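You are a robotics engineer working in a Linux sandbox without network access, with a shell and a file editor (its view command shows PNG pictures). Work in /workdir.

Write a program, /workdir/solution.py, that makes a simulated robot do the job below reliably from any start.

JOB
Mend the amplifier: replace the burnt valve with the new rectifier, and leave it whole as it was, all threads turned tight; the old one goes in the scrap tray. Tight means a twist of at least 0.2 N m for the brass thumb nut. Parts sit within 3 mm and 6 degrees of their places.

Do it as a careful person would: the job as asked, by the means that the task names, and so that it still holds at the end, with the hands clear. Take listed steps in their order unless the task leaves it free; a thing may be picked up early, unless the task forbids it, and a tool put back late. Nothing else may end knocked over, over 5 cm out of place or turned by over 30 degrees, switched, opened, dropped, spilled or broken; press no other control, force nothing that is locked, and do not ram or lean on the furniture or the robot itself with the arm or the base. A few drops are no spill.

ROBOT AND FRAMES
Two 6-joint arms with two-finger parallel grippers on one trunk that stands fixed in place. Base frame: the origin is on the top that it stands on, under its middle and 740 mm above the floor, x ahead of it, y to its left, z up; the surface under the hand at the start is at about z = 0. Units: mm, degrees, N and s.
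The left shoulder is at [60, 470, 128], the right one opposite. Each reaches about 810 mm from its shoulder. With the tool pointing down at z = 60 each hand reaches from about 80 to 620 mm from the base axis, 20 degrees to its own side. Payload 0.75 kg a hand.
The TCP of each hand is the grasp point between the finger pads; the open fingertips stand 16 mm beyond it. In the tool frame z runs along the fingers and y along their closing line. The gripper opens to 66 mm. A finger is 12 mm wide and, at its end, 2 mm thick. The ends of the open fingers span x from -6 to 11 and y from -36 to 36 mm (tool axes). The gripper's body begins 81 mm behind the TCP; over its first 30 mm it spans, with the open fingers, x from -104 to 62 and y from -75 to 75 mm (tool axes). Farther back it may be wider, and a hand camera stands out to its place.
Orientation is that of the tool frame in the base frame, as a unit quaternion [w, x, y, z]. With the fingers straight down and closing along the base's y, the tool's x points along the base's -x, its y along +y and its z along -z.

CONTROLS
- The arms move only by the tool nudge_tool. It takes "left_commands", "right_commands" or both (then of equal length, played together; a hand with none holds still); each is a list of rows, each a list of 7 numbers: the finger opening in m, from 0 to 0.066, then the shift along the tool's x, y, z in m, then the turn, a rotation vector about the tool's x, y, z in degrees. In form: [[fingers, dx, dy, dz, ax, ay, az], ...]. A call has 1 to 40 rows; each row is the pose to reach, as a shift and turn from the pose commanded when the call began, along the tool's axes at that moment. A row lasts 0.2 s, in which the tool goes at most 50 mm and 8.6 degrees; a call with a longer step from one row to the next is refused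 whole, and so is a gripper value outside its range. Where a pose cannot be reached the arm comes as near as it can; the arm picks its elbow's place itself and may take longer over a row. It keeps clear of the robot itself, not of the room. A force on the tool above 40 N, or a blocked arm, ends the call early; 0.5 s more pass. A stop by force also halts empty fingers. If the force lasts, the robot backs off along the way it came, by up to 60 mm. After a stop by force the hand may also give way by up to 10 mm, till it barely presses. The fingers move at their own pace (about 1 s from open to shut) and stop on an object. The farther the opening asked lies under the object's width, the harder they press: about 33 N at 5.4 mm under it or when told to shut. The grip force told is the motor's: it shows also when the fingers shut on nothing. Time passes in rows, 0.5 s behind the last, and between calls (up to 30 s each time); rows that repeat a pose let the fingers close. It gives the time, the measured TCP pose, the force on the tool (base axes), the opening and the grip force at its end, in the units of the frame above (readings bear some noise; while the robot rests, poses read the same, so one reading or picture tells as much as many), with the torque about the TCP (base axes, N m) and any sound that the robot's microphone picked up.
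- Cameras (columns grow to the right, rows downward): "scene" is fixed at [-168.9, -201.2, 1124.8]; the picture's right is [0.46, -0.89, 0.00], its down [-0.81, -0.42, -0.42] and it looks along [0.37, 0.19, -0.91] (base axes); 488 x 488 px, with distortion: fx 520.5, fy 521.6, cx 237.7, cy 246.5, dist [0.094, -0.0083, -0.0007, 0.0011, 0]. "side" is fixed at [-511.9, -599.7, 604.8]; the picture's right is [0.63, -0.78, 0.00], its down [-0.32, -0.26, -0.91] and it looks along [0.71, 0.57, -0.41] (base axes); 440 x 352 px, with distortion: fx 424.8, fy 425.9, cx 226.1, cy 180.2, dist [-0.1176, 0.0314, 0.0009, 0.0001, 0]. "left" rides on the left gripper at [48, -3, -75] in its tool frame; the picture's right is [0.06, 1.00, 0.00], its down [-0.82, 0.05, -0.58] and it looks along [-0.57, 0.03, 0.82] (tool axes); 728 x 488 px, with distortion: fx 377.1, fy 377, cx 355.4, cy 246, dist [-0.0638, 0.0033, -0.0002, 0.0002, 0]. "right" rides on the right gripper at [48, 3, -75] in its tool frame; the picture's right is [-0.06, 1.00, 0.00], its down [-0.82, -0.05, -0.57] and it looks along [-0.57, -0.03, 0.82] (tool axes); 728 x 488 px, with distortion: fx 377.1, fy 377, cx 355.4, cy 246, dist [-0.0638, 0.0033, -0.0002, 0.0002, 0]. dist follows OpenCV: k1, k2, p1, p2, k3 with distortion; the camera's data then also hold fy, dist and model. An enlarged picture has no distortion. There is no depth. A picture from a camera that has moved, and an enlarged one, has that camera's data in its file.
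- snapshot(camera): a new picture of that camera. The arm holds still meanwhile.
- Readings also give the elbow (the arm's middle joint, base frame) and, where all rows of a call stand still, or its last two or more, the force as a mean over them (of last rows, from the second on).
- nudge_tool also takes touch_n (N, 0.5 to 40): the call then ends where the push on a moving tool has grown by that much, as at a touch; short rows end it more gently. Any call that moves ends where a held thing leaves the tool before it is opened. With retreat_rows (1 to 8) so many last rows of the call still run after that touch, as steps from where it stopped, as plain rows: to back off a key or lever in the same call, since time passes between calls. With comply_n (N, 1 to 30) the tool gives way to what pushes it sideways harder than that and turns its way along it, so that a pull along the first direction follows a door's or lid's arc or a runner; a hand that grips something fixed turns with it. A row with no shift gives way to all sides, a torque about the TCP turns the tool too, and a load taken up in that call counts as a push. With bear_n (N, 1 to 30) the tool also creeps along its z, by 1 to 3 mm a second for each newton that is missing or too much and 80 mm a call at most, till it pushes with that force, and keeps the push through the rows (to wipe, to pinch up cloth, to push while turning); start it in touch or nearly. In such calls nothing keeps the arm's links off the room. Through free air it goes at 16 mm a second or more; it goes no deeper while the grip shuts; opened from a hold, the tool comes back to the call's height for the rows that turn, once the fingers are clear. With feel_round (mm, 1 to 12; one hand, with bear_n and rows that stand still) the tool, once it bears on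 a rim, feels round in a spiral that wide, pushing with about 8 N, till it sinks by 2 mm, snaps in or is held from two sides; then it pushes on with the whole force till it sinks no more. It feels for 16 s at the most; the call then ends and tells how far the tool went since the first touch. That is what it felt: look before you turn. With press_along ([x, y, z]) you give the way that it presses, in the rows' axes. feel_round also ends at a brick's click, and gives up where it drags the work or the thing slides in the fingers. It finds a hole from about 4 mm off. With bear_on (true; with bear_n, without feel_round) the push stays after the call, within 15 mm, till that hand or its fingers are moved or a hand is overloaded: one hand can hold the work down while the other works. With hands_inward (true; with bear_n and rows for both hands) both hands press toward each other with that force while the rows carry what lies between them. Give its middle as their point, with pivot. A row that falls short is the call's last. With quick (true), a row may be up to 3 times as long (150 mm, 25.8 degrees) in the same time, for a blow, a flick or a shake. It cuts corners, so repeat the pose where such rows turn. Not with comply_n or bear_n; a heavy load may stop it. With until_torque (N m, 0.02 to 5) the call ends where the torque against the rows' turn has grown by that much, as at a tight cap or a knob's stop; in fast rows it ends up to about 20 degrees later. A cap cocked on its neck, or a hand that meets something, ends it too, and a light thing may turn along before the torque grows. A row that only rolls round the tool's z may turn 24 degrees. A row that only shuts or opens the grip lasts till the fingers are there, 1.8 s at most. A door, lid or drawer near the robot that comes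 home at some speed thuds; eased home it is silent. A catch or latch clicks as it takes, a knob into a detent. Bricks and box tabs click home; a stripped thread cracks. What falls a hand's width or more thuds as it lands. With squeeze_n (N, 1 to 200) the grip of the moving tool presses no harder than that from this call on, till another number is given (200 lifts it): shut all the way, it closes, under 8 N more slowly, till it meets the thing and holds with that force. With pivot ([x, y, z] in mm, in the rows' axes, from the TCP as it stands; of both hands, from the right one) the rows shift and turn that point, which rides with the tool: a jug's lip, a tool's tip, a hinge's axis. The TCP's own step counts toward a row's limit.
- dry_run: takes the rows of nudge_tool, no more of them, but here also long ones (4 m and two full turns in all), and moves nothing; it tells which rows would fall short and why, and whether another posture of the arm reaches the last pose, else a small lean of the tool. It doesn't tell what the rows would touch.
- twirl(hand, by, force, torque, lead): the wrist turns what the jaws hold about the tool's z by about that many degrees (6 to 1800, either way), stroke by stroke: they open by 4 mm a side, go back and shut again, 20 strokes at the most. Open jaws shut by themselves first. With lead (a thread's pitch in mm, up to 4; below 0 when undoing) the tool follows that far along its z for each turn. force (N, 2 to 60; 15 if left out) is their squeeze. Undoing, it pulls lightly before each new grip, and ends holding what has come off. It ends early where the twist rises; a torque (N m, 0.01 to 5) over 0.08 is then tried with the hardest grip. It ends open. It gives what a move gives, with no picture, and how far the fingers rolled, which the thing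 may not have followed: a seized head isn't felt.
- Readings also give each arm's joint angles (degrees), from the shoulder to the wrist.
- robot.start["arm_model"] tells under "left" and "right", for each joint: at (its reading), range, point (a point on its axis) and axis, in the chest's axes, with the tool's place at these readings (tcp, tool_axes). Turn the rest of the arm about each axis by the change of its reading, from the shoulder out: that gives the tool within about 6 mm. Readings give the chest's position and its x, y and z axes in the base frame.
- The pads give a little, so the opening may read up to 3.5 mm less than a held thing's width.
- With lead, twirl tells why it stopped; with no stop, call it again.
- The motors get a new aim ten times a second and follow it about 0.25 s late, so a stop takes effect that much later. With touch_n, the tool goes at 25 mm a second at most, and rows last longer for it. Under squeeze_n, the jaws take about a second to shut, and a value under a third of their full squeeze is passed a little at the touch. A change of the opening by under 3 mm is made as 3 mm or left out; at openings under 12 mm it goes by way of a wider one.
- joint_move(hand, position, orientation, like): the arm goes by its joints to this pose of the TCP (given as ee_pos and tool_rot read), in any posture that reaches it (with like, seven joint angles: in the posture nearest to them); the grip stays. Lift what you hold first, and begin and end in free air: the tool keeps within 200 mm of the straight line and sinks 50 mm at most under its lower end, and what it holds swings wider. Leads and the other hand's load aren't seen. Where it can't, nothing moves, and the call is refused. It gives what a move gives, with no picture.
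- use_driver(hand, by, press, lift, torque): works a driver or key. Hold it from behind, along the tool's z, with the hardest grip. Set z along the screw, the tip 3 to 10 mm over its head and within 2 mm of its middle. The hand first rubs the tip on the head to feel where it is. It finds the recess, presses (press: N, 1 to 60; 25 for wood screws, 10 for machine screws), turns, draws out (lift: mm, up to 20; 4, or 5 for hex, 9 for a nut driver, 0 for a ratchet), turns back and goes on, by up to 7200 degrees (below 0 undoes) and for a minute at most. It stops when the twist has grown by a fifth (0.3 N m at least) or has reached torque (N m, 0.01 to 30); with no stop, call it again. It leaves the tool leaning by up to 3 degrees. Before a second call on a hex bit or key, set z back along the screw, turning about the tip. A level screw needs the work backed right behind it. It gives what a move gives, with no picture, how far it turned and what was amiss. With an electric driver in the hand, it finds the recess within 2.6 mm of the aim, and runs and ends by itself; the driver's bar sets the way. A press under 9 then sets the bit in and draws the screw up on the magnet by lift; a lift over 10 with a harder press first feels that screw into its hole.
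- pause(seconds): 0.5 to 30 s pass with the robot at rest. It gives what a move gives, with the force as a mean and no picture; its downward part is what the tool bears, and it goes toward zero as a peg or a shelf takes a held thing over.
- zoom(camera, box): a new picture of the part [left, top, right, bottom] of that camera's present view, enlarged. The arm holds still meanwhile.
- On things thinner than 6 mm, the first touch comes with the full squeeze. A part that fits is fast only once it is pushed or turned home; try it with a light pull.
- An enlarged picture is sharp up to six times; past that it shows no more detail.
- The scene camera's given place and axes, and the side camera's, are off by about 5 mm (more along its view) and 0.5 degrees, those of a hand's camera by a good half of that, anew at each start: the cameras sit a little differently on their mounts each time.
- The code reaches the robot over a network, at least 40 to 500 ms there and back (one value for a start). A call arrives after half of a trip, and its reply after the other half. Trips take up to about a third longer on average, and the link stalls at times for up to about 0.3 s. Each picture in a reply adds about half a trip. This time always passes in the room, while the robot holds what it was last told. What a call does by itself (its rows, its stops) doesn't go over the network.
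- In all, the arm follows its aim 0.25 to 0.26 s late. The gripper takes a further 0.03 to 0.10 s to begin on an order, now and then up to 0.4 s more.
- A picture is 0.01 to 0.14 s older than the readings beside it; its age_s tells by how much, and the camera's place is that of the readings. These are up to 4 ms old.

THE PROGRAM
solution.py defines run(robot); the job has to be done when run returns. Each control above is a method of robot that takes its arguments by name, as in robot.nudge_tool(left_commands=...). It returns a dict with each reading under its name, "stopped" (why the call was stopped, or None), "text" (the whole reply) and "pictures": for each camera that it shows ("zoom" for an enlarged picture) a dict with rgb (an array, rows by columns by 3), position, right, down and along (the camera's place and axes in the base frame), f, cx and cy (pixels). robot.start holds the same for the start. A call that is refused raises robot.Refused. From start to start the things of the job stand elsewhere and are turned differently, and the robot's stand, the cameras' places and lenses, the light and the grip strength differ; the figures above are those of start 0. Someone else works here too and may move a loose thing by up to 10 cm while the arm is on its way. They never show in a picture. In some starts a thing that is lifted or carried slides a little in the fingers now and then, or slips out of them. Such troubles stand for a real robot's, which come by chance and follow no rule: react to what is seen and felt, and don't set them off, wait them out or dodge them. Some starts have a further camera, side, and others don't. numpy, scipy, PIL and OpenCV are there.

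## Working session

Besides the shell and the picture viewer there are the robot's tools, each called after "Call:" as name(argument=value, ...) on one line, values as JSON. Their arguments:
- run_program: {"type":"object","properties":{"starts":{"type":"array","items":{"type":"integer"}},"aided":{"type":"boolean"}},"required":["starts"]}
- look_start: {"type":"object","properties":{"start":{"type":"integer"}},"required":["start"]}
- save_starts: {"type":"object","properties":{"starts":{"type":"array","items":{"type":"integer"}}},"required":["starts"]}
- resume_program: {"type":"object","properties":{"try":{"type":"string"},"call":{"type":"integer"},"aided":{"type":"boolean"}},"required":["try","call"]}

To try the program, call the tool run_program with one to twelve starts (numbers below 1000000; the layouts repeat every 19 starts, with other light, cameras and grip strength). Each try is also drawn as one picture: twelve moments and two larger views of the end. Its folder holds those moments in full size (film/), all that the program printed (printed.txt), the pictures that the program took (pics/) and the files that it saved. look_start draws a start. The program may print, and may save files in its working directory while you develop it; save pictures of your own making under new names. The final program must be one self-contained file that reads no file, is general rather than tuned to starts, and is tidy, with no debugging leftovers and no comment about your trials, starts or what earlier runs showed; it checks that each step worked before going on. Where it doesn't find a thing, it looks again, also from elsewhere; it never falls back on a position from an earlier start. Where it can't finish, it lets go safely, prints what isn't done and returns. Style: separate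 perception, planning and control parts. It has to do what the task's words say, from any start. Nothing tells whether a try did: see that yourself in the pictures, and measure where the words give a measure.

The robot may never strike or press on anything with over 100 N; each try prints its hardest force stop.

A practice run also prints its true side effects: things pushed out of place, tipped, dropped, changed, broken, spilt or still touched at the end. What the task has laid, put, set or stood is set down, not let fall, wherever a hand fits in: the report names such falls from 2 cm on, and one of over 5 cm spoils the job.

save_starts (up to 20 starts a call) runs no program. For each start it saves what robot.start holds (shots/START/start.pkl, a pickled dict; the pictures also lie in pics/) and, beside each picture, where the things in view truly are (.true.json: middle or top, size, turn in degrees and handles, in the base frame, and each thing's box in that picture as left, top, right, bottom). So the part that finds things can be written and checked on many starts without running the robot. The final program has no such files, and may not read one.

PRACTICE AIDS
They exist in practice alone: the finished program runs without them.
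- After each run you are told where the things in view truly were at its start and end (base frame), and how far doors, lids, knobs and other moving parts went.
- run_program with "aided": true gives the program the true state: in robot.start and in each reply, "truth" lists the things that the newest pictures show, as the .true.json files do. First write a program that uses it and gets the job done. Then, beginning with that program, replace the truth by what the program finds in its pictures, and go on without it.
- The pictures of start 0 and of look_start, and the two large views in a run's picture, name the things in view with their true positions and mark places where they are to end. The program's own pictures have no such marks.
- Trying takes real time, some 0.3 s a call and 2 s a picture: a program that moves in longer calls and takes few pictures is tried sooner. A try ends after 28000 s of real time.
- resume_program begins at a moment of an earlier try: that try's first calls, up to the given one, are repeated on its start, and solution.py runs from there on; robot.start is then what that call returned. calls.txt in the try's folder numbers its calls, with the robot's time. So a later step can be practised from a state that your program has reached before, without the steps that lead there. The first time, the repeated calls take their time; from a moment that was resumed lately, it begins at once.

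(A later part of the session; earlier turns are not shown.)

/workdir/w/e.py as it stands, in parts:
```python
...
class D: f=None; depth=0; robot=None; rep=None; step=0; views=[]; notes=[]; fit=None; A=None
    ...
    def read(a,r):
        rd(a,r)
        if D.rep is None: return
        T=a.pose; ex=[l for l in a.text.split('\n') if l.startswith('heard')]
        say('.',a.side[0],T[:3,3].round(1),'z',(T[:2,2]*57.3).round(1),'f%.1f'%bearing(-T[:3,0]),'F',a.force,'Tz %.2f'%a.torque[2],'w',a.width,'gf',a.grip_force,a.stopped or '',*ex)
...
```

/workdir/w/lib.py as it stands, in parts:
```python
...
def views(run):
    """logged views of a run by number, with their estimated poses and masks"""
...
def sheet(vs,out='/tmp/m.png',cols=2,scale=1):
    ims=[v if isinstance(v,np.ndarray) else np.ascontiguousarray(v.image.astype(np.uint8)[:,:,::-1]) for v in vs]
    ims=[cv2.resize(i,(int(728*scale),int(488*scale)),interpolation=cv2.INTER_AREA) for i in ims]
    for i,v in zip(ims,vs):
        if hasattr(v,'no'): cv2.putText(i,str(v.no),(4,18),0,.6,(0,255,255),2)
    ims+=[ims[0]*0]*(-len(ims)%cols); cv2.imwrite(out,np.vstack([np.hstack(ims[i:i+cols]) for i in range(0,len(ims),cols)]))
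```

Call:
run_program(starts=[76,78,79,132,171,107,122,144,154,112], aided=true)

```text
start 76: the program ran to its end; ended at 1713 s after 847 calls; force stops 0; side effects: none; picture: runs/043_start76/film.png
truly, at the start (base frame, mm): valve cage middle [165.0, -40.0, 103.0], turned -90.0 degrees; output valve middle [165.0, 6.0, 99.0], turned -90.0 degrees; rectifier middle [88.0, 211.0, 14.0], turned -136.0 degrees; brass thumb nut middle [165.0, 72.0, 60.0], turned -90.0 degrees; brass thumb nut middle [165.0, -152.0, 60.0], turned -90.0 degrees; amp scrap top [265.0, -320.0, 4.0], turned -90.0 degrees; scrap tray middle [265.0, -320.0, 15.0], turned -90.0 degrees; leaflet middle [402.0, 215.0, 133.0], turned -90.0 degrees; amplifier chassis middle [205.0, -40.0, 56.0], turned -90.0 degrees; valve stand middle [235.0, 190.0, 9.0], turned -90.0 degrees; valve socket carton middle [515.0, -500.0, 40.0], turned -94.0 degrees; mixed part carton middle [505.0, 760.0, 50.0], turned -93.0 degrees
truly, at the end (base frame, mm): valve cage middle [165.0, -39.0, 103.0], turned -90.0 degrees; output valve middle [165.0, 6.0, 99.0], turned -90.0 degrees; rectifier middle [165.0, -40.0, 99.0], turned -90.0 degrees; brass thumb nut middle [165.0, 72.0, 59.0], turned 10.0 degrees; brass thumb nut middle [165.0, -152.0, 59.0], turned -34.0 degrees; burnt valve middle [266.0, -318.0, 19.0], turned -179.0 degrees; amp scrap top [265.0, -320.0, 4.0], turned -90.0 degrees; scrap tray middle [265.0, -320.0, 15.0], turned -90.0 degrees; leaflet middle [402.0, 215.0, 133.0], turned -90.0 degrees; valve socket carton middle [515.0, -500.0, 40.0], turned -94.0 degrees; valve stand middle [235.0, 190.0, 9.0], turned -90.0 degrees
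ALL STEPS DONE
calls 847 pics 112 clock 1713.0

start 78: the program ran to its end; ended at 1185 s after 479 calls; force stops 0; side effects: none; picture: runs/043_start78/film.png
truly, at the start (base frame, mm): valve cage middle [115.0, 10.0, 103.0], turned -90.0 degrees; output valve middle [115.0, 56.0, 99.0], turned -90.0 degrees; output valve middle [115.0, -36.0, 99.0], turned -90.0 degrees; rectifier middle [100.0, 218.0, 14.0], turned 23.0 degrees; brass thumb nut middle [115.0, 122.0, 60.0], turned -90.0 degrees; brass thumb nut middle [115.0, -102.0, 60.0], turned -90.0 degrees; burnt valve middle [115.0, 10.0, 99.0], turned -90.0 degrees; amp scrap top [215.0, -270.0, 4.0], turned -90.0 degrees; scrap tray middle [215.0, -270.0, 15.0], turned -90.0 degrees; leaflet middle [396.0, 244.0, 133.0], turned -86.0 degrees; amplifier chassis middle [155.0, 10.0, 56.0], turned -90.0 degrees; valve stand middle [185.0, 240.0, 9.0], turned -90.0 degrees; valve socket carton middle [465.0, -450.0, 40.0], turned -94.0 degrees
truly, at the end (base frame, mm): valve cage middle [114.0, 11.0, 103.0], turned -90.0 degrees; output valve middle [115.0, 56.0, 99.0], turned -90.0 degrees; output valve middle [115.0, -36.0, 99.0], turned -90.0 degrees; rectifier middle [114.0, 10.0, 99.0], turned -90.0 degrees; brass thumb nut middle [-62.0, 173.0, 7.0], turned 16.0 degrees; brass thumb nut middle [65.0, -207.0, 7.0], turned -24.0 degrees; burnt valve middle [215.0, -259.0, 18.0], turned 176.0 degrees; amp scrap top [215.0, -270.0, 4.0], turned -90.0 degrees; leaflet middle [396.0, 244.0, 133.0], turned -86.0 degrees; scrap tray middle [215.0, -270.0, 15.0], turned -90.0 degrees; valve socket carton middle [465.0, -450.0, 40.0], turned -94.0 degrees; valve stand middle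 [185.0, 240.0, 9.0], turned -90.0 degrees
397: the right thumb nut is nowhere to be seen @put_nut_on>take_nut>approach>search
430: the right thumb nut is nowhere to be seen @put_nut_on>search
466: found no grip for the nut @put_nut_on>take_nut>approach>needed
470: found no grip for the nut @put_nut_on>take_nut>approach>needed
474: found no grip for the nut @put_nut_on>take_nut>approach>needed
STOPPED in screw the right thumb nut tight : found no grip for the nut
calls 479 pics 119 clock 1185.0

start 79: the program ran to its end; ended at 1592 s after 823 calls; force stops 0; side effects: none; picture: runs/043_start79/film.png
truly, at the start (base frame, mm): valve cage middle [165.0, 60.0, 103.0], turned -90.0 degrees; output valve middle [165.0, 106.0, 99.0], turned -90.0 degrees; rectifier middle [235.0, 391.0, 14.0], turned -64.0 degrees; brass thumb nut middle [165.0, 172.0, 60.0], turned -90.0 degrees; brass thumb nut middle [165.0, -52.0, 60.0], turned -90.0 degrees; burnt valve middle [165.0, 60.0, 99.0], turned -90.0 degrees; amp scrap top [265.0, -220.0, 4.0], turned -90.0 degrees; amplifier chassis middle [205.0, 60.0, 56.0], turned -90.0 degrees; scrap tray middle [265.0, -220.0, 15.0], turned -90.0 degrees; valve stand middle [235.0, 290.0, 9.0], turned -90.0 degrees; leaflet middle [449.0, 383.0, 133.0], turned -99.0 degrees
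truly, at the end (base frame, mm): valve cage middle [164.0, 61.0, 103.0], turned -90.0 degrees; output valve middle [165.0, 106.0, 99.0], turned -90.0 degrees; rectifier middle [165.0, 60.0, 99.0], turned -90.0 degrees; brass thumb nut middle [165.0, 172.0, 59.0], turned 24.0 degrees; brass thumb nut middle [165.0, -52.0, 59.0], turned -82.0 degrees; burnt valve middle [266.0, -219.0, 18.0], turned -3.0 degrees; amp scrap top [265.0, -220.0, 4.0], turned -90.0 degrees; leaflet middle [449.0, 383.0, 133.0], turned -99.0 degrees; valve stand middle [235.0, 290.0, 9.0], turned -90.0 degrees; scrap tray middle [265.0, -220.0, 15.0], turned -90.0 degrees; valve socket carton middle [515.0, -400.0, 40.0], turned -94.0 degrees
ALL STEPS DONE
calls 823 pics 127 clock 1591.6

start 132: the program ran to its end; ended at 1606 s after 748 calls; force stops 0; side effects: none; picture: runs/043_start132/film.png
truly, at the start (base frame, mm): valve cage middle [115.0, 60.0, 103.0], turned -90.0 degrees; output valve middle [115.0, 106.0, 99.0], turned -90.0 degrees; output valve middle [115.0, 14.0, 99.0], turned -90.0 degrees; rectifier middle [99.0, 238.0, 14.0], turned 92.0 degrees; brass thumb nut middle [115.0, 172.0, 60.0], turned -90.0 degrees; brass thumb nut middle [115.0, -52.0, 60.0], turned -90.0 degrees; burnt valve middle [115.0, 60.0, 99.0], turned -90.0 degrees; amp scrap top [215.0, -220.0, 4.0], turned -90.0 degrees; leaflet middle [378.0, 237.0, 133.0], turned -88.0 degrees; valve stand middle [185.0, 290.0, 9.0], turned -90.0 degrees; amplifier chassis middle [155.0, 60.0, 56.0], turned -90.0 degrees; valve socket carton middle [465.0, -400.0, 40.0], turned -94.0 degrees; scrap tray middle [215.0, -220.0, 15.0], turned -90.0 degrees; packing slip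 carton middle [460.0, -730.0, 25.0], turned -86.0 degrees
truly, at the end (base frame, mm): valve cage middle [116.0, 61.0, 103.0], turned -90.0 degrees; output valve middle [115.0, 106.0, 99.0], turned -90.0 degrees; output valve middle [115.0, 14.0, 99.0], turned -90.0 degrees; rectifier middle [115.0, 60.0, 99.0], turned -90.0 degrees; brass thumb nut middle [115.0, 172.0, 59.0], turned -39.0 degrees; brass thumb nut middle [115.0, -52.0, 59.0], turned -80.0 degrees; burnt valve middle [216.0, -216.0, 19.0], turned -179.0 degrees; amp scrap top [215.0, -220.0, 4.0], turned -90.0 degrees; leaflet middle [378.0, 237.0, 133.0], turned -88.0 degrees; valve stand middle [185.0, 290.0, 9.0], turned -90.0 degrees; valve socket carton middle [465.0, -400.0, 40.0], turned -94.0 degrees; scrap tray middle [215.0, -220.0, 15.0], turned -90.0 degrees
ALL STEPS DONE
calls 748 pics 113 clock 1606.2

start 171: the program ran to its end; ended at 627 s after 251 calls; force stops 0; side effects: none; picture: runs/043_start171/film.png
truly, at the start (base frame, mm): valve cage middle [165.0, -40.0, 103.0], turned -90.0 degrees; output valve middle [165.0, 6.0, 99.0], turned -90.0 degrees; output valve middle [165.0, -86.0, 99.0], turned -90.0 degrees; rectifier middle [88.0, 211.0, 14.0], turned -136.0 degrees; brass thumb nut middle [165.0, 72.0, 60.0], turned -90.0 degrees; brass thumb nut middle [165.0, -152.0, 60.0], turned -90.0 degrees; burnt valve middle [165.0, -40.0, 99.0], turned -90.0 degrees; amp scrap top [265.0, -320.0, 4.0], turned -90.0 degrees; scrap tray middle [265.0, -320.0, 15.0], turned -90.0 degrees; leaflet middle [402.0, 214.0, 133.0], turned -90.0 degrees; amplifier chassis middle [205.0, -40.0, 56.0], turned -90.0 degrees; valve socket carton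 middle [515.0, -500.0, 40.0], turned -94.0 degrees; valve stand middle [235.0, 190.0, 9.0], turned -90.0 degrees; mixed part carton middle [505.0, 760.0, 50.0], turned -93.0 degrees
truly, at the end (base frame, mm): valve cage middle [165.0, -40.0, 103.0], turned -90.0 degrees; output valve middle [165.0, 6.0, 99.0], turned -90.0 degrees; output valve middle [165.0, -86.0, 99.0], turned -90.0 degrees; rectifier middle [88.0, 211.0, 14.0], turned -136.0 degrees; brass thumb nut middle [165.0, 72.0, 60.0], turned -90.0 degrees; brass thumb nut middle [165.0, -152.0, 60.0], turned -90.0 degrees; burnt valve middle [165.0, -40.0, 99.0], turned -90.0 degrees; amp scrap top [265.0, -320.0, 4.0], turned -90.0 degrees; scrap tray middle [265.0, -320.0, 15.0], turned -90.0 degrees; leaflet middle [402.0, 214.0, 133.0], turned -90.0 degrees; valve socket carton middle [515.0, -500.0, 40.0], turned -94.0 degrees; valve stand middle [235.0, 190.0, 9.0], turned -90.0 degrees
47: the rectifier is nowhere to be seen @survey>search
97: the rectifier is nowhere to be seen @survey>search
146: the rectifier is nowhere to be seen @survey>search
196: the rectifier is nowhere to be seen @survey>search
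246: the rectifier is nowhere to be seen @survey>search
STOPPED in look over the bench : the rectifier is nowhere to be seen
calls 251 pics 115 clock 626.8

start 107: the program ran to its end; ended at 1610 s after 724 calls; force stops 0; side effects: none; picture: runs/043_start107/film.png
truly, at the start (base frame, mm): valve cage middle [115.0, 60.0, 103.0], turned -90.0 degrees; output valve middle [115.0, 106.0, 99.0], turned -90.0 degrees; output valve middle [115.0, 14.0, 99.0], turned -90.0 degrees; rectifier middle [-11.0, 246.0, 14.0], turned -175.0 degrees; brass thumb nut middle [115.0, 172.0, 60.0], turned -90.0 degrees; brass thumb nut middle [115.0, -52.0, 60.0], turned -90.0 degrees; burnt valve middle [115.0, 60.0, 99.0], turned -90.0 degrees; amp scrap top [215.0, -220.0, 4.0], turned -90.0 degrees; leaflet middle [379.0, 367.0, 133.0], turned -94.0 degrees; amplifier chassis middle [155.0, 60.0, 56.0], turned -90.0 degrees; valve stand middle [185.0, 290.0, 9.0], turned -90.0 degrees; valve socket carton middle [465.0, -400.0, 40.0], turned -94.0 degrees; scrap tray middle [215.0, -220.0, 15.0], turned -90.0 degrees; packing slip carton middle [460.0, -730.0, 25.0], turned -86.0 degrees
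truly, at the end (base frame, mm): valve cage middle [116.0, 61.0, 103.0], turned -90.0 degrees; output valve middle [115.0, 106.0, 99.0], turned -90.0 degrees; output valve middle [115.0, 14.0, 99.0], turned -90.0 degrees; rectifier middle [115.0, 60.0, 99.0], turned -90.0 degrees; brass thumb nut middle [116.0, 172.0, 59.0], turned -30.0 degrees; brass thumb nut middle [115.0, -52.0, 59.0], turned -45.0 degrees; burnt valve middle [218.0, -220.0, 18.0], turned -4.0 degrees; amp scrap top [215.0, -220.0, 4.0], turned -90.0 degrees; leaflet middle [379.0, 367.0, 133.0], turned -94.0 degrees; valve stand middle [185.0, 290.0, 9.0], turned -90.0 degrees; valve socket carton middle [465.0, -400.0, 40.0], turned -94.0 degrees; scrap tray middle [215.0, -220.0, 15.0], turned -90.0 degrees
ALL STEPS DONE
calls 724 pics 116 clock 1610.2

start 122: the program ran to its end; ended at 1548 s after 755 calls; force stops 0; side effects: none; picture: runs/043_start122/film.png
truly, at the start (base frame, mm): valve cage middle [115.0, 60.0, 103.0], turned -90.0 degrees; output valve middle [115.0, 106.0, 99.0], turned -90.0 degrees; output valve middle [115.0, 14.0, 99.0], turned -90.0 degrees; rectifier middle [45.0, 248.0, 14.0], turned 55.0 degrees; brass thumb nut middle [115.0, 172.0, 60.0], turned -90.0 degrees; brass thumb nut middle [115.0, -52.0, 60.0], turned -90.0 degrees; burnt valve middle [115.0, 60.0, 99.0], turned -90.0 degrees; amp scrap top [215.0, -220.0, 4.0], turned -90.0 degrees; amplifier chassis middle [155.0, 60.0, 56.0], turned -90.0 degrees; scrap tray middle [215.0, -220.0, 15.0], turned -90.0 degrees; valve stand middle [185.0, 290.0, 9.0], turned -90.0 degrees; leaflet middle [408.0, 432.0, 133.0], turned -89.0 degrees
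truly, at the end (base frame, mm): valve cage middle [115.0, 61.0, 103.0], turned -90.0 degrees; output valve middle [115.0, 106.0, 99.0], turned -90.0 degrees; output valve middle [115.0, 14.0, 99.0], turned -90.0 degrees; rectifier middle [115.0, 60.0, 99.0], turned -90.0 degrees; brass thumb nut middle [115.0, 172.0, 59.0], turned -43.0 degrees; brass thumb nut middle [115.0, -52.0, 59.0], turned -81.0 degrees; burnt valve middle [213.0, -221.0, 18.0], turned -2.0 degrees; amp scrap top [215.0, -220.0, 4.0], turned -90.0 degrees; leaflet middle [408.0, 432.0, 133.0], turned -89.0 degrees; valve stand middle [185.0, 290.0, 9.0], turned -90.0 degrees; valve socket carton middle [465.0, -400.0, 40.0], turned -94.0 degrees; scrap tray middle [215.0, -220.0, 15.0], turned -90.0 degrees
ALL STEPS DONE
calls 755 pics 112 clock 1547.9

start 144: the program ran to its end; ended at 1962 s after 819 calls; force stops 0; side effects: none; picture: runs/043_start144/film.png
truly, at the start (base frame, mm): valve cage middle [115.0, 60.0, 103.0], turned -90.0 degrees; output valve middle [115.0, 106.0, 99.0], turned -90.0 degrees; output valve middle [115.0, 14.0, 99.0], turned -90.0 degrees; rectifier middle [98.0, 314.0, 14.0], turned -5.0 degrees; brass thumb nut middle [115.0, 172.0, 60.0], turned -90.0 degrees; brass thumb nut middle [115.0, -52.0, 60.0], turned -90.0 degrees; burnt valve middle [115.0, 60.0, 99.0], turned -90.0 degrees; amp scrap top [215.0, -220.0, 4.0], turned -90.0 degrees; amplifier chassis middle [155.0, 60.0, 56.0], turned -90.0 degrees; scrap tray middle [215.0, -220.0, 15.0], turned -90.0 degrees; valve stand middle [185.0, 290.0, 9.0], turned -90.0 degrees; leaflet middle [405.0, 438.0, 133.0], turned -91.0 degrees
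truly, at the end (base frame, mm): valve cage middle [115.0, 61.0, 103.0], turned -90.0 degrees; output valve middle [115.0, 106.0, 99.0], turned -90.0 degrees; output valve middle [115.0, 14.0, 99.0], turned -90.0 degrees; rectifier middle [115.0, 60.0, 99.0], turned -90.0 degrees; brass thumb nut middle [115.0, 172.0, 59.0], turned 22.0 degrees; brass thumb nut middle [115.0, -52.0, 59.0], turned 99.0 degrees; burnt valve middle [221.0, -212.0, 19.0], turned 180.0 degrees; amp scrap top [215.0, -220.0, 4.0], turned -90.0 degrees; leaflet middle [405.0, 438.0, 133.0], turned -91.0 degrees; valve stand middle [185.0, 290.0, 9.0], turned -90.0 degrees; valve socket carton middle [465.0, -400.0, 40.0], turned -94.0 degrees; scrap tray middle [215.0, -220.0, 15.0], turned -90.0 degrees
391: the right thumb nut has slipped out of the fingers @put_nut_on>start_nut>travel>follow>send>command
ALL STEPS DONE
calls 819 pics 120 clock 1962.0

start 154: the program ran to its end; ended at 1669 s after 809 calls; force stops 0; side effects: none; picture: runs/043_start154/film.png
truly, at the start (base frame, mm): valve cage middle [115.0, 10.0, 103.0], turned -90.0 degrees; output valve middle [115.0, 56.0, 99.0], turned -90.0 degrees; output valve middle [115.0, -36.0, 99.0], turned -90.0 degrees; rectifier middle [100.0, 218.0, 14.0], turned 23.0 degrees; brass thumb nut middle [115.0, 122.0, 60.0], turned -90.0 degrees; brass thumb nut middle [115.0, -102.0, 60.0], turned -90.0 degrees; burnt valve middle [115.0, 10.0, 99.0], turned -90.0 degrees; amp scrap top [215.0, -270.0, 4.0], turned -90.0 degrees; scrap tray middle [215.0, -270.0, 15.0], turned -90.0 degrees; leaflet middle [396.0, 244.0, 133.0], turned -86.0 degrees; amplifier chassis middle [155.0, 10.0, 56.0],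 turned -90.0 degrees; valve stand middle [185.0, 240.0, 9.0], turned -90.0 degrees; valve socket carton middle [465.0, -450.0, 40.0], turned -94.0 degrees
truly, at the end (base frame, mm): valve cage middle [116.0, 11.0, 103.0], turned -90.0 degrees; output valve middle [115.0, 56.0, 99.0], turned -90.0 degrees; output valve middle [115.0, -36.0, 99.0], turned -90.0 degrees; rectifier middle [115.0, 10.0, 99.0], turned -90.0 degrees; brass thumb nut middle [115.0, 122.0, 59.0], turned 55.0 degrees; brass thumb nut middle [115.0, -102.0, 59.0], turned 6.0 degrees; burnt valve middle [214.0, -264.0, 18.0], turned 176.0 degrees; amp scrap top [215.0, -270.0, 4.0], turned -90.0 degrees; leaflet middle [396.0, 244.0, 133.0], turned -86.0 degrees; scrap tray middle [215.0, -270.0, 15.0], turned -90.0 degrees; valve socket carton middle [465.0, -450.0, 40.0], turned -94.0 degrees; valve stand middle [185.0, 240.0, 9.0], turned -90.0 degrees
ALL STEPS DONE
calls 809 pics 106 clock 1668.8

start 112: the program ran to its end; ended at 937 s after 384 calls; force stops 0; side effects: none; picture: runs/043_start112/film.png
truly, at the start (base frame, mm): valve cage middle [115.0, 60.0, 103.0], turned -90.0 degrees; rectifier middle [-10.0, 142.0, 14.0], turned -133.0 degrees; brass thumb nut middle [115.0, 172.0, 60.0], turned -90.0 degrees; brass thumb nut middle [115.0, -52.0, 60.0], turned -90.0 degrees; amp scrap top [215.0, -220.0, 4.0], turned -90.0 degrees; amplifier chassis middle [155.0, 60.0, 56.0], turned -90.0 degrees; leaflet middle [387.0, 406.0, 133.0], turned -86.0 degrees; scrap tray middle [215.0, -220.0, 15.0], turned -90.0 degrees; valve stand middle [185.0, 290.0, 9.0], turned -90.0 degrees
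truly, at the end (base frame, mm): valve cage middle [19.0, -223.0, 32.0], turned -90.0 degrees; output valve middle [115.0, 106.0, 99.0], turned -90.0 degrees; output valve middle [115.0, 14.0, 99.0], turned -90.0 degrees; rectifier middle [114.0, 60.0, 99.0], turned -90.0 degrees; brass thumb nut middle [119.0, 236.0, 7.0], turned -38.0 degrees; brass thumb nut middle [82.0, -166.0, 7.0], turned 49.0 degrees; burnt valve middle [216.0, -216.0, 18.0], turned -3.0 degrees; amp scrap top [215.0, -220.0, 4.0], turned -90.0 degrees; leaflet middle [387.0, 406.0, 133.0], turned -86.0 degrees; valve stand middle [185.0, 290.0, 9.0], turned -90.0 degrees; valve socket carton middle [465.0, -400.0, 40.0], turned -94.0 degrees; scrap tray middle [215.0, -220.0, 15.0], turned -90.0 degrees
69: the left thumb nut has slipped out of the fingers @take_nut_off>park_nut>set_down>travel>follow>send>command
122: the right thumb nut has slipped out of the fingers @take_nut_off>park_nut>set_down>travel>follow>send>command
307: found no cage in the left camera's views @put_cage_on>lower_cage>watch_cage>needed
323: found no cage in the left camera's views @put_cage_on>lower_cage>watch_cage>needed
339: found no cage in the left camera's views @put_cage_on>lower_cage>watch_cage>needed
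355: found no cage in the left camera's views @put_cage_on>lower_cage>watch_cage>needed
371: found no cage in the left camera's views @put_cage_on>lower_cage>watch_cage>needed
STOPPED in put the cage back : found no cage in the left camera's views
379: the valve cage has slipped out of the fingers @put_away>take_cage_off>set_down>travel>follow>send>command
calls 384 pics 83 clock 936.8
```

```bash
cd /workdir; for r in 76 79 132 107 122 144 154; do echo "== $r: meets $(grep -c '>meets_flange' runs/043_start$r/log.txt) plug $(sed -n '/>plug_in/,/>let_go/p' runs/043_start$r/log.txt | grep -c '>touch_down')"; grep TWIST runs/043_start$r/log.txt | sed 's/.*TWIST//; s/0\././g; s/,//g' ; done
```

```text
== 76: meets 34 plug 1
 r 31.0 [.01 .03 .04 .06 .08 .08 .09 .16] yaw -29.0 z 61.0
 r 0 [.17 .19 .26 .29 .29 .34 .35 .35 .4] yaw -31.0 z 59.0
 r 0 [.15 .18 .2 .22 .22 .23 .29 .34 .37] yaw -33.0 z 59.0
 r 0 [.15 .19 .24 .29 .31 .39 .4] yaw -34.0 z 59.0
 l 31.0 [.06 .08 .08 .09 .09 .11 .12 .12] yaw -10.0 z 6.0
 l 0 [.01 .14 .15 .17 .23 .32 .34 .36 .39] yaw 14.0 z 59.0
 l 0 [.07 .13 .13 .22 .27 .3 .31 .35 .42] yaw 12.0 z 59.0
 l 0 [.07 .14 .17 .21 .28 .31 .33 .35] yaw 11.0 z 59.0
 l 0 [.1 .1 .13 .21 .22 .24 .26 .32] yaw 11.0 z 59.0
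 l 0 [.08 .14 .2 .22 .23 .27 .31 .37 .37] yaw 1.0 z 59.0
== 79: meets 30 plug 1
 r 31.0 [.04 .04 .06 .07 .07 .1 .1 .11 .12] yaw -156.0 z 61.0
 r 0 [.0 .16 .19 .2 .24 .32 .35 .35] yaw -77.0 z 59.0
 r 0 [-.03 .11 .11 .21 .24 .29 .31 .31 .43] yaw -78.0 z 59.0
 r 0 [.11 .11 .14 .2 .23 .29 .3 .37] yaw -79.0 z 59.0
 r 0 [.12 .13 .15 .21 .26 .27 .28 .35] yaw -8.0 z 59.0
 r 0 [.12 .12 .12 .21 .24 .28 .3 .35] yaw -81.0 z 59.0
 r 0 [.09 .1 .14 .2 .2 .22 .28 .37] yaw -81.0 z 59.0
 r 0 [.04 .07 .19 .21 .23 .31 .31 .35] yaw -82.0 z 59.0
 l 31.0 [-.03 .02 .05 .06 .09 .1 .11 .11] yaw -125.0 z 6.0
 l 0 [.15 .27 .33 .39 .43] yaw 24.0 z 59.0
== 132: meets 29 plug 1
 r 31.0 [.05 .07 .07 .08 .08 .09 .09 .1] yaw 54.0 z 61.0
 r 0 [.12 .13 .16 .21 .25 .3 .34 .36 .37] yaw -78.0 z 59.0
 r 0 [.13 .14 .16 .18 .19 .23 .3 .31] yaw -79.0 z 59.0
 r 0 [.14 .2 .21 .26 .31 .38 .38] yaw -81.0 z 59.0
 l 31.0 [.09 .1 .12 .12 .12 .12 .12 .14] yaw -47.0 z 6.0
 l 0 [.07 .13 .13 .15 .19 .23 .34 .35 .36] yaw -34.0 z 59.0
 l 0 [.11 .12 .19 .21 .23 .25 .31 .37 .43] yaw -37.0 z 59.0
 l 0 [.07 .12 .16 .28 .33 .37 .41 .45] yaw -39.0 z 59.0
== 107: meets 33 plug 1
 r 31.0 [.04 .06 .08 .09 .09 .09 .12 .14] yaw 67.0 z 61.0
 r 0 [.1 .15 .24 .25 .25 .27 .31 .32 .32] yaw -35.0 z 59.0
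 r 0 [.12 .14 .2 .24 .25 .28 .33 .34 .41] yaw -41.0 z 59.0
 r 0 [.44 .46] yaw -45.0 z 59.0
 l 31.0 [.05 .06 .06 .07 .07 .07 .08 .1] yaw 112.0 z 61.0
 l 0 [.11 .12 .15 .16 .2 .27 .38 .4] yaw -3.0 z 59.0
== 122: meets 28 plug 1
 r 31.0 [.05 .05 .06 .06 .06 .07 .07 .1] yaw 171.0 z 61.0
 r 0 [.11 .17 .21 .25 .3 .31 .32 .35 .37] yaw -77.0 z 59.0
 r 0 [.07 .12 .13 .24 .24 .27 .28 .34 .37] yaw -78.0 z 59.0
 r 0 [.08 .17 .18 .2 .25 .25 .3 .31] yaw -79.0 z 59.0
 r 0 [.12 .14 .18 .21 .23 .3 .31 .32] yaw -8.0 z 59.0
 r 0 [.12 .16 .19 .25 .27 .35 .39 .44] yaw -81.0 z 59.0
 l 31.0 [.04 .05 .09 .09 .13 .14 .15 .15 .17] yaw 17.0 z 6.0
 l 0 [.06 .13 .14 .14 .15 .23 .28 .3 .4] yaw -35.0 z 59.0
 l 0 [.13 .18 .2 .27 .3 .35 .35 .37] yaw -38.0 z 59.0
 l 0 [.43 .51] yaw -43.0 z 59.0
== 144: meets 30 plug 1
 r 31.0 [.06 .07 .08 .11 .12 .12 .15 .16] yaw -29.0 z 61.0
 r 0 [.11 .15 .19 .23 .27 .28 .34 .4 .42] yaw 102.0 z 59.0
 r 0 [.13 .17 .21 .21 .23 .26 .3 .33 .35] yaw 101.0 z 59.0
 r 0 [.01 .15 .16 .2 .24 .29 .29 .38] yaw 10.0 z 59.0
 r 0 [.17 .17 .2 .21 .21 .27 .41 .44] yaw 99.0 z 59.0
 l 31.0 [.02 .03 .04 .04 .06 .1 .1 .1] yaw -56.0 z 6.0
 l 0 [.11 .15 .23 .3 .39 .4] yaw 22.0 z 59.0
== 154: meets 30 plug 1
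 r 31.0 [.02 .07 .07 .09 .09 .1 .11 .11] yaw -127.0 z 61.0
 r 0 [.09 .14 .2 .2 .22 .22 .27 .29 .35] yaw 11.0 z 59.0
 r 0 [.1 .17 .17 .18 .21 .28 .3 .31] yaw 1.0 z 59.0
 r 0 [.1 .15 .15 .17 .26 .3 .32 .34] yaw 9.0 z 59.0
 r 0 [.05 .07 .18 .25 .3 .31 .31 .38] yaw 7.0 z 59.0
 r 0 [.07 .13 .17 .28 .3 .34 .35 .37] yaw 6.0 z 59.0
 l 31.0 [.05 .07 .07 .08 .08 .09 .1 .1 .13] yaw -5.0 z 6.0
 l 0 [.12 .18 .19 .22 .26 .27 .31 .37 .4] yaw 58.0 z 59.0
 l 0 [.13 .14 .21 .23 .24 .24 .27 .3 .34] yaw 57.0 z 59.0
 l 0 [.11 .16 .2 .22 .26 .36 .39 .41] yaw 55.0 z 59.0
```

```bash
cd /workdir && grep -n "watch_cage\|  fits\|pic " runs/043_start112/log.txt | sed -n '/watch_cage/,$p' | head -24 | cut -c1-160; echo; grep -n "spot\|search\|RECOVER" runs/043_start78/log.txt | sed -n '/right thumb/p' | cut -c1-190 | head -30
```

```text
684: 302   819  >watch_cage  (T([-115.3  229.8  224.4] b135.0 z[ 26.  -26.   -0.8]),T([ 23.4 234.3 262.5] b80.0 z[ -4.2 -23.8  -0.9]))
685: 303   819   pic 52 left 
687: 304   819   pic 53 left zoom
690: 306   824   pic 54 left 
692: 307   824   pic 55 left zoom
694: 307   824    fits 0.21/24 0.11/12
695: 307   824 RECOVER 307: found no cage in the left camera's views @put_cage_on>lower_cage>watch_cage>needed
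704: 314   833 pic 56 right 
708: 314   833   fits 0.16/16 0.17/17 0.12/12 0.15/15 0.17/17 0.17/17 0.35/35
711: 316   838 pic 57 left 
716: 318   839  pic 58 right 
720: 318   839    fits 0.15/15 0.16/16 0.14/14 0.18/18 0.26/25 0.24/24 0.35/35
721: 318   839  >watch_cage  (T([-115.3  229.8  224.4] b135.0 z[ 26.  -26.   -0.8]),T([ 23.4 234.3 262.5] b80.0 z[ -4.2 -23.8  -0.9]))
722: 319   839   pic 59 left 
724: 320   839   pic 60 left zoom
727: 322   845   pic 61 left 
729: 323   845   pic 62 left zoom
731: 323   845    fits 0.16/18 0.22/25
732: 323   845 RECOVER 323: found no cage in the left camera's views @put_cage_on>lower_cage>watch_cage>needed
741: 330   854 pic 63 right 
745: 330   854   fits 0.14/14 0.17/17 0.11/11 0.15/15 0.16/16 0.23/23 0.34/34
748: 332   859 pic 64 left 
753: 334   860  pic 65 right 
757: 334   860    fits 0.15/15 0.16/16 0.13/13 0.17/17 0.36/36 0.26/26 0.36/36

239: 114   520  =spot  right thumb nut pic19 -> True mid [ -50.5 -216.7    7.9] true [ -50. -217.    7.] yaw -24.0 tilt 0 
803: 368   946   =spot  right thumb nut pic77 -> False mid [ -50.5 -216.7    7.9] true [ -50. -217.    7.] yaw -24.0 tilt 0 
805: 368   946   >search  R right thumb nut
812: 370   949    =spot  right thumb nut pic78 -> False mid [ -50.5 -216.7    7.9] true [ -50. -217.    7.] yaw -24.0 tilt 0 
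820: 372   952    =spot  right thumb nut pic79 -> False mid [ -50.5 -216.7    7.9] true [ -50. -217.    7.] yaw -24.0 tilt 0 
828: 374   954    =spot  right thumb nut pic80 -> False mid [ -50.5 -216.7    7.9] true [ -50. -217.    7.] yaw -24.0 tilt 0 
836: 376   957    =spot  right thumb nut pic81 -> False mid [ -50.5 -216.7    7.9] true [ -50. -217.    7.] yaw -24.0 tilt 0 
844: 378   962    =spot  right thumb nut pic82 -> False mid [ -50.5 -216.7    7.9] true [ -50. -217.    7.] yaw -24.0 tilt 0 
852: 380   965    =spot  right thumb nut pic83 -> False mid [ -50.5 -216.7    7.9] true [ -50. -217.    7.] yaw -24.0 tilt 0 
860: 382   969    =spot  right thumb nut pic84 -> False mid [ -50.5 -216.7    7.9] true [ -50. -217.    7.] yaw -24.0 tilt 0 
868: 384   974    =spot  right thumb nut pic85 -> False mid [ -50.5 -216.7    7.9] true [ -50. -217.    7.] yaw -24.0 tilt 0 
876: 386   978    =spot  right thumb nut pic86 -> False mid [ -50.5 -216.7    7.9] true [ -50. -217.    7.] yaw -24.0 tilt 0 
884: 388   982    =spot  right thumb nut pic87 -> False mid [ -50.5 -216.7    7.9] true [ -50. -217.    7.] yaw -24.0 tilt 0 
892: 390   988    =spot  right thumb nut pic88 -> False mid [ -50.5 -216.7    7.9] true [ -50. -217.    7.] yaw -24.0 tilt 0 
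900: 392   993    =spot  right thumb nut pic89 -> False mid [ -50.5 -216.7    7.9] true [ -50. -217.    7.] yaw -24.0 tilt 0 
909: 395  1000    =spot  right thumb nut pic90 -> False mid [ -50.5 -216.7    7.9] true [ -50. -217.    7.] yaw -24.0 tilt 0 
917: 397  1003    =spot  right thumb nut pic91 -> False mid [ -50.5 -216.7    7.9] true [ -50. -217.    7.] yaw -24.0 tilt 0 
920: 397  1003 RECOVER 397: the right thumb nut is nowhere to be seen @put_nut_on>take_nut>approach>search
927: 401  1011 >search  R right thumb nut
934: 403  1014  =spot  right thumb nut pic92 -> False mid [ -50.5 -216.7    7.9] true [ -50. -217.    7.] yaw -24.0 tilt 0 
942: 405  1018  =spot  right thumb nut pic93 -> False mid [ -50.5 -216.7    7.9] true [ -50. -217.    7.] yaw -24.0 tilt 0 
950: 407  1022  =spot  right thumb nut pic94 -> False mid [ -50.5 -216.7    7.9] true [ -50. -217.    7.] yaw -24.0 tilt 0 
958: 409  1024  =spot  right thumb nut pic95 -> False mid [ -50.5 -216.7    7.9] true [ -50. -217.    7.] yaw -24.0 tilt 0 
966: 411  1028  =spot  right thumb nut pic96 -> False mid [ -50.5 -216.7    7.9] true [ -50. -217.    7.] yaw -24.0 tilt 0 
974: 413  1032  =spot  right thumb nut pic97 -> False mid [ -50.5 -216.7    7.9] true [ -50. -217.    7.] yaw -24.0 tilt 0 
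982: 415  1036  =spot  right thumb nut pic98 -> False mid [ -50.5 -216.7    7.9] true [ -50. -217.    7.] yaw -24.0 tilt 0 
990: 417  1042  =spot  right thumb nut pic99 -> False mid [ -50.5 -216.7    7.9] true [ -50. -217.    7.] yaw -24.0 tilt 0 
998: 419  1045  =spot  right thumb nut pic100 -> False mid [ -50.5 -216.7    7.9] true [ -50. -217.    7.] yaw -24.0 tilt 0 
1006: 421  1050  =spot  right thumb nut pic101 -> False mid [ -50.5 -216.7    7.9] true [ -50. -217.    7.] yaw -24.0 tilt 0 
1014: 423  1054  =spot  right thumb nut pic102 -> False mid [ -50.5 -216.7    7.9] true [ -50. -217.    7.] yaw -24.0 tilt 0 
```

```bash
cd /workdir && sed -n '/>take_cage /,$p' runs/043_start112/log.txt | sed -n '/STEP 7/,$p' | head -3; awk '/STEP 7/{f=1} f' runs/043_start112/log.txt | head -75 | cut -c1-190; cat > /tmp/v4.py <<'E'
exec(open('/workdir/w/lib.py').read())
V=views('043_start112')
sheet([V[n] for n in (48,49,51,52,53,54)],scale=.65,cols=3)
E
OMP_NUM_THREADS=1 python3 /tmp/v4.py
```

```text
 283   782 #### STEP 7 put the cage back
 283   782 >rest  L
 283   782  >travel  L T([114.9 383.2 350. ] b-179.9 z[ 0.  0. -1.])
 283   782 #### STEP 7 put the cage back
 283   782 >rest  L
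 283   782  >travel  L T([114.9 383.2 350. ] b-179.9 z[ 0.  0. -1.])
 284   787   . l [112.8 386.6 344.5] z [-0.7 -1.5] f0.3 F [ 3.6 -2.1  3.1] Tz 0.12 w 65.9 gf 0.1 
 284   787 >take_cage 
 284   787  >look_at  R [-258.8 -179.    53.2] 280 90.02
 284   787   >travel  R T([-239.3 -204.   248.3] b-60.0 z[-0.  0. -1.]) 66.00
 285   792    . r [ -61.7 -205.5  473.4] z [-0.1 28.5] f88.5 F [ 0.2 -4.7 -7.7] Tz -0.11 w 65.9 gf 0.1 
 286   795    . r [-237.9 -198.   245.4] z [0.2 0.5] f120.5 F [-0.6  0.4  3.3] Tz -0.02 w 65.9 gf 0.1 
 287   795   pic 46 right 
 287   795   sight R True 0.85/143 moved [0.2 0.4 0.3 0.1 0.  0.1]
 287   795  =look_at -> pic46  
 287   795  =spot  valve cage pic46 -> True mid [-258.  -179.4   53.4] true [-258. -179.   53.] yaw -90.0 tilt 0 
 287   795    fits 0.95/148
 287   795  >approach  R valve cage  45 36
 287   795   =cage_grip R  valve cage -> T([  0.   0. 143.] b-90.0 z[ 0. 10. -1.])  
 287   795   >travel  R T([-257.9 -187.4  137.7] b-90.0 z[-0.  10.1 -1. ]) 66.00
 288   797    . r [-256.7 -189.   138.3] z [0.2 9.9] f89.6 F [0.7 1.8 2.4] Tz 0.08 w 65.9 gf 0.1 
 289   797   pic 47 right 
 289   797   sight R False 0.89/16 0.89/16 moved [ 0.  0.  0.  0.  0. -0.]
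 289   797   =spot  valve cage pic47 -> True mid [-258.5 -179.    53.5] true [-258. -179.   53.] yaw -90.0 tilt 0 
 289   797     fits 1.00/101
 289   797   >settle R T([-258.4 -185.1  128.9] b-89.8 z[-0.1  9.8 -1. ]) within=0.70
 290   799    . r [-257.6 -185.4  128.3] z [0.2 9.8] f90.0 F [-0.8 -0.3  2.6] Tz -0.11 w 65.9 gf 0.0 
 291   800    . r [-259.1 -184.4  127.4] z [-0.2 10. ] f90.5 F [-1.6  1.9  3.1] Tz -0.07 w 65.9 gf 0.1 
 292   801    . r [-258.9 -184.6  127.2] z [-0.2  9.9] f90.5 F [-0.5  0.9  3. ] Tz -0.06 w 65.9 gf 0.0 
 292   801   =settle -> 0.67  
 293   801   pic 48 right 
 293   801   =stays valve cage pic48 -> True  
 294   803   . r [-258.4 -179.7   95.1] z [0.2 9.8] f90.4 F [-1.  -0.5  2.8] Tz 0.03 w 65.9 gf 0.1 
 294   803  =approach -> T([-258.5 -178.9   93.5] b-89.8 z[-0.1  9.8 -1. ])  
 294   803  >settle R T([-258.5 -178.9   93.5] b-89.8 z[-0.1  9.8 -1. ]) within=0.80
 294   803  =settle -> 0.74  
 294   803  >grasp  R valve cage
 295   805   . r [-258.3 -179.4   94.7] z [-0.   9.7] f90.0 F [-0.9 -0.5  4.9] Tz 0.09 w 53.5 gf 32.9 
 295   805 >lift_cage 
 296   807  . r [-257.9 -180.7  120. ] z [0. 9.] f89.9 F [-0.8  0.  -3.2] Tz -0.12 w 53.8 gf 33.3 
 297   807 pic 49 right 
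 297   807 sight R False 1.00/10 1.00/10 moved [ 0.  0.  0.  0.  0. -0.]
 297   807 >check_hold  R pic49
 297   807 =check_hold -> False held T([ 24.5   0.4 142.5] b-89.8 z[-10.   -0.3  -1. ]) at T([-258.3 -182.9  -24.3] b-0.3 z[0.3 1.  1. ]) 
 297   807   fits 0.00/0 0.02/2 0.11/11 0.08/8 0.01/1 0.05/5 0.21/23
 297   807 >travel  L T([-115.3  229.8  224.4] b135.0 z[ 26.  -26.   -0.8]) 66.00
 298   812  . l [-113.5  231.7  221.3] z [ 26.7 -25.4] f-45.7 F [-3.2 -2.6  2.3] Tz -0.08 w 65.9 gf 0.1 
 299   812 pic 50 left 
 299   812 sight L True 0.91/398 moved [-1.1  0.8  0.2  0.1 -0.3 -0.1]
 299   812 >travel  R T([ -0.3  -0.7 257.6] b-89.8 z[ 0.2 10.  -1. ])
 300   818  . r [ -2.9 -60.1 294.2] z [-0.6  9.7] f90.2 F [ -0.5 -11.3  -9.1] Tz 0.06 w 53.8 gf 33.5 
 301   819  . r [ -1.9   0.6 258.2] z [-0.1  9.6] f89.9 F [ -1.5 -15.1  -9.9] Tz 0.12 w 53.8 gf 33.2 
 301   819 >lower_cage  (T([-115.3  229.8  224.4] b135.0 z[ 26.  -26.   -0.8]),T([ 23.4 234.3 262.5] b80.0 z[ -4.2 -23.8  -0.9]))
 302   819  pic 51 right 
 302   819  sight R False 0.00/0 0.00/0 moved [ 0.  0.  0.  0.  0. -0.]
 302   819  >check_hold  R pic51
 302   819  =check_hold -> False held T([ 24.5   0.4 142.5] b-89.8 z[-10.   -0.3  -1. ]) at T([ -2.4   0.8 114. ] b-0.2 z[0.4 0.3 1. ]) 
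 302   819    fits 0.21/21 0.17/17 0.11/11 0.14/14 0.14/14 0.27/27 0.35/35
 302   819  >watch_cage  (T([-115.3  229.8  224.4] b135.0 z[ 26.  -26.   -0.8]),T([ 23.4 234.3 262.5] b80.0 z[ -4.2 -23.8  -0.9]))
 303   819   pic 52 left 
 303   819   sight L True 0.95/353 moved [-0.1  0.1  0.2  0.   0.  -0.1]
 304   819   pic 53 left zoom
 304   819   >travel  L T([ 23.4 234.3 262.5] b80.0 z[ -4.2 -23.8  -0.9]) 66.00
 305   824    . l [ 20.9 235.4 262.3] z [ -4.1 -23.9] f-100.1 F [-1.3 -1.1 -3.3] Tz 0.06 w 65.9 gf 0.1 
 306   824   pic 54 left 
 306   824   sight L True 0.77/261 moved [ 0.1  0.1 -0.2  0.1  0.   0.1]
 307   824   pic 55 left zoom
 307   824   !! TROUBLE found no cage in the left camera's views
 307   824    fits 0.21/24 0.11/12
 307   824 RECOVER 307: found no cage in the left camera's views @put_cage_on>lower_cage>watch_cage>needed
 308   827 . l [ 21.4 235.1 263.1] z [ -4. -24.] f-100.0 F [-1.4  0.3 -2.5] Tz 0.03 w 65.9 gf 0.0 
 309   828 . l [ 21.3 234.3 262.2] z [ -4.6 -24. ] f-99.5 F [-2.  -0.4 -0.3] Tz 0.10 w 65.9 gf 0.0 
 310   829 . l [ 21.3 234.3 262.2] z [ -4.6 -23.9] f-99.5 F [-2.8  0.1 -0.6] Tz 0.07 w 65.9 gf 0.1 
 311   831 . l [ 22.7 232.5 293.7] z [ -5.1 -23.4] f-99.6 F [-1.2  1.9 -4.3] Tz -0.08 w 65.9 gf 0.0 
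 311   831 . r [ -1.9   1.7 258.9] z [0.  9.8] f89.9 F [-0.4 -9.8 -5.2] Tz 0.09 w 53.8 gf 32.3 
 312   832 . r [ -1.3   3.2 258.1] z [ 0.2 10. ] f89.8 F [1.1 9.  2.8] Tz 0.03 w 53.8 gf 32.4 
 313   833 . r [ -1.3   3.2 258. ] z [ 0.2 10. ] f89.8 F [1.1 8.2 3.3] Tz 0.00 w 53.8 gf 33.0 
 313   833 >lift_cage 
```

View /tmp/m.png

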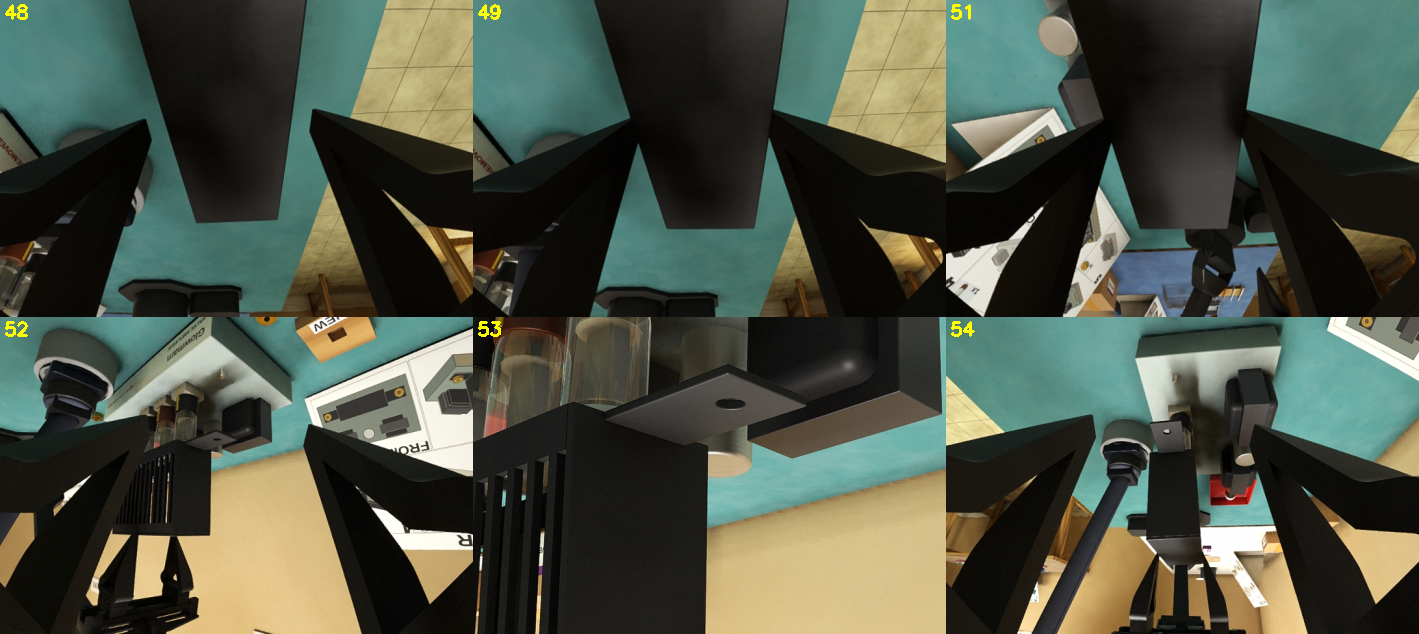

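```bash
cd /workdir && grep -H "RECOVER.*slipped" runs/*/log.txt | sed 's/runs.//; s/.log.txt.*RECOVER//; s/has slipped out of the fingers//; s/>follow>send>command//' | cut -c1-130; ls -d runs/*/ | while read d; do [ -f $d/log.txt ] && grep -q "STEP 0" $d/log.txt && echo $d; done | wc -l; python3 - <<'E'
import re,glob,numpy as np
for f in sorted(glob.glob('/workdir/runs/*/log.txt')):
    t=open(f).read()
    for seg in t.split('>grasp ')[1:]:
        name=seg.split('\n')[0].strip(); seg=seg.split('>let_go')[0]
        H=re.findall(r'=check_hold -> (\w+) held T\(\[(.*?)\] b\S+ z\[(.*?)\]',seg)
        if not H: continue
        P=np.array([h[1].split() for h in H],float); ok=''.join(h[0][0] for h in H)
        ref={'cage':142.5,'nut':20}.get(name.split()[-1])
        if 'F' in ok or np.ptp(P,axis=0).max()>5 or (ref and abs(P[:,2]-ref).max()>4): print(f.split('/')[-2],name,ok,P[:5].round().tolist())
E
```

```text
025_start58 489: the valve cage  @put_cage_on>travel
025_start63 146: the valve cage  @take_cage_off>lift_cage>move
025_start63 524: the left thumb nut  @put_nut_on>start_nut>travel
032_start65 131: the right thumb nut  @take_nut_off>park_nut>set_down>travel
032_start69 134: the right thumb nut  @take_nut_off>unscrew>lift_nut>move
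034_start75 412: the right thumb nut  @put_nut_on>take_nut>move
043_start112 69: the left thumb nut  @take_nut_off>park_nut>set_down>travel
043_start112 122: the right thumb nut  @take_nut_off>park_nut>set_down>travel
043_start112 379: the valve cage  @put_away>take_cage_off>set_down>travel
043_start144 391: the right thumb nut  @put_nut_on>start_nut>travel
50
023_start19 R valve cage T [[4.0, -0.0, 150.0]]
024_start38 L rectifier gently=True TTT [[-3.0, 0.0, 71.0], [3.0, 0.0, 72.0], [15.0, -0.0, 70.0]]
025_start58 R valve cage F [[26.0, -0.0, 142.0]]
025_start60 R valve cage T [[35.0, 1.0, 138.0]]
025_start61 R valve cage TTFFFFFFFFF [[-4.0, -0.0, 142.0], [-4.0, -1.0, 142.0], [-28.0, 9.0, 137.0], [-28.0, 9.0, 137.0], [-28.0, 9.0, 137.0]]
025_start62 R valve cage T [[24.0, -0.0, 152.0]]
025_start62 L rectifier gently=True TTT [[2.0, 1.0, 78.0], [1.0, 1.0, 83.0], [5.0, 0.0, 89.0]]
025_start62 R valve cage TT [[23.0, -0.0, 138.0], [23.0, 0.0, 138.0]]
025_start63 R valve cage TT [[33.0, -1.0, 138.0], [36.0, -1.0, 137.0]]
032_start60 R valve cage T [[39.0, -0.0, 153.0]]
032_start60 R valve cage TT [[36.0, 2.0, 138.0], [38.0, 1.0, 141.0]]
032_start63 R valve cage TT [[35.0, 0.0, 139.0], [37.0, 0.0, 138.0]]
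032_start65 R valve cage T [[24.0, 0.0, 138.0]]
032_start65 R valve cage TT [[22.0, 0.0, 138.0], [23.0, 0.0, 138.0]]
032_start65 R right thumb nut T [[-6.0, -0.0, 16.0]]
032_start67 R valve cage T [[23.0, 2.0, 138.0]]
032_start67 R valve cage TTTTT [[25.0, -1.0, 139.0], [25.0, -1.0, 139.0], [24.0, -4.0, 139.0], [22.0, -6.0, 139.0], [25.0, -1.0, 139.0]]
032_start68 R valve cage TT [[22.0, -1.0, 138.0], [22.0, -1.0, 138.0]]
032_start72 R valve cage T [[35.0, -0.0, 155.0]]
032_start72 R valve cage TT [[32.0, -1.0, 136.0], [33.0, -1.0, 140.0]]
034_start76 R valve cage T [[0.0, -1.0, 148.0]]
034_start77 R valve cage T [[25.0, 2.0, 138.0]]
034_start79 R valve cage T [[34.0, 0.0, 136.0]]
034_start79 L rectifier FF [[57.0, 0.0, -11.0], [57.0, 0.0, -11.0]]
034_start79 R valve cage TTTTTTTTTT [[35.0, -2.0, 137.0], [35.0, -2.0, 137.0], [35.0, -2.0, 137.0], [35.0, -2.0, 137.0], [35.0, -2.0, 137.0]]
034_start80 R valve cage T [[1.0, -0.0, 147.0]]
034_start82 R valve cage T [[23.0, -0.0, 138.0]]
034_start83 R valve cage T [[34.0, 0.0, 136.0]]
034_start83 R valve cage TTTT [[34.0, -1.0, 136.0], [34.0, -1.0, 137.0], [34.0, -1.0, 137.0], [34.0, -1.0, 137.0]]
043_start112 R valve cage T [[22.0, 0.0, 138.0]]
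043_start112 R valve cage FFFFFFFFFF [[24.0, 0.0, 142.0], [24.0, 0.0, 142.0], [24.0, 0.0, 142.0], [24.0, 0.0, 142.0], [24.0, 0.0, 142.0]]
043_start132 R valve cage T [[23.0, -2.0, 137.0]]
043_start132 R valve cage TT [[35.0, -0.0, 137.0], [37.0, 0.0, 143.0]]
043_start144 R valve cage T [[23.0, 0.0, 138.0]]
043_start144 R right thumb nut T [[4.0, 0.0, 8.0]]
043_start144 R right thumb nut T [[-7.0, -0.0, 9.0]]
043_start79 R valve cage T [[35.0, 0.0, 136.0]]
043_start79 L rectifier FF [[58.0, -0.0, -7.0], [58.0, -0.0, -7.0]]
043_start79 R valve cage TT [[36.0, -2.0, 138.0], [36.0, -1.0, 138.0]]
```

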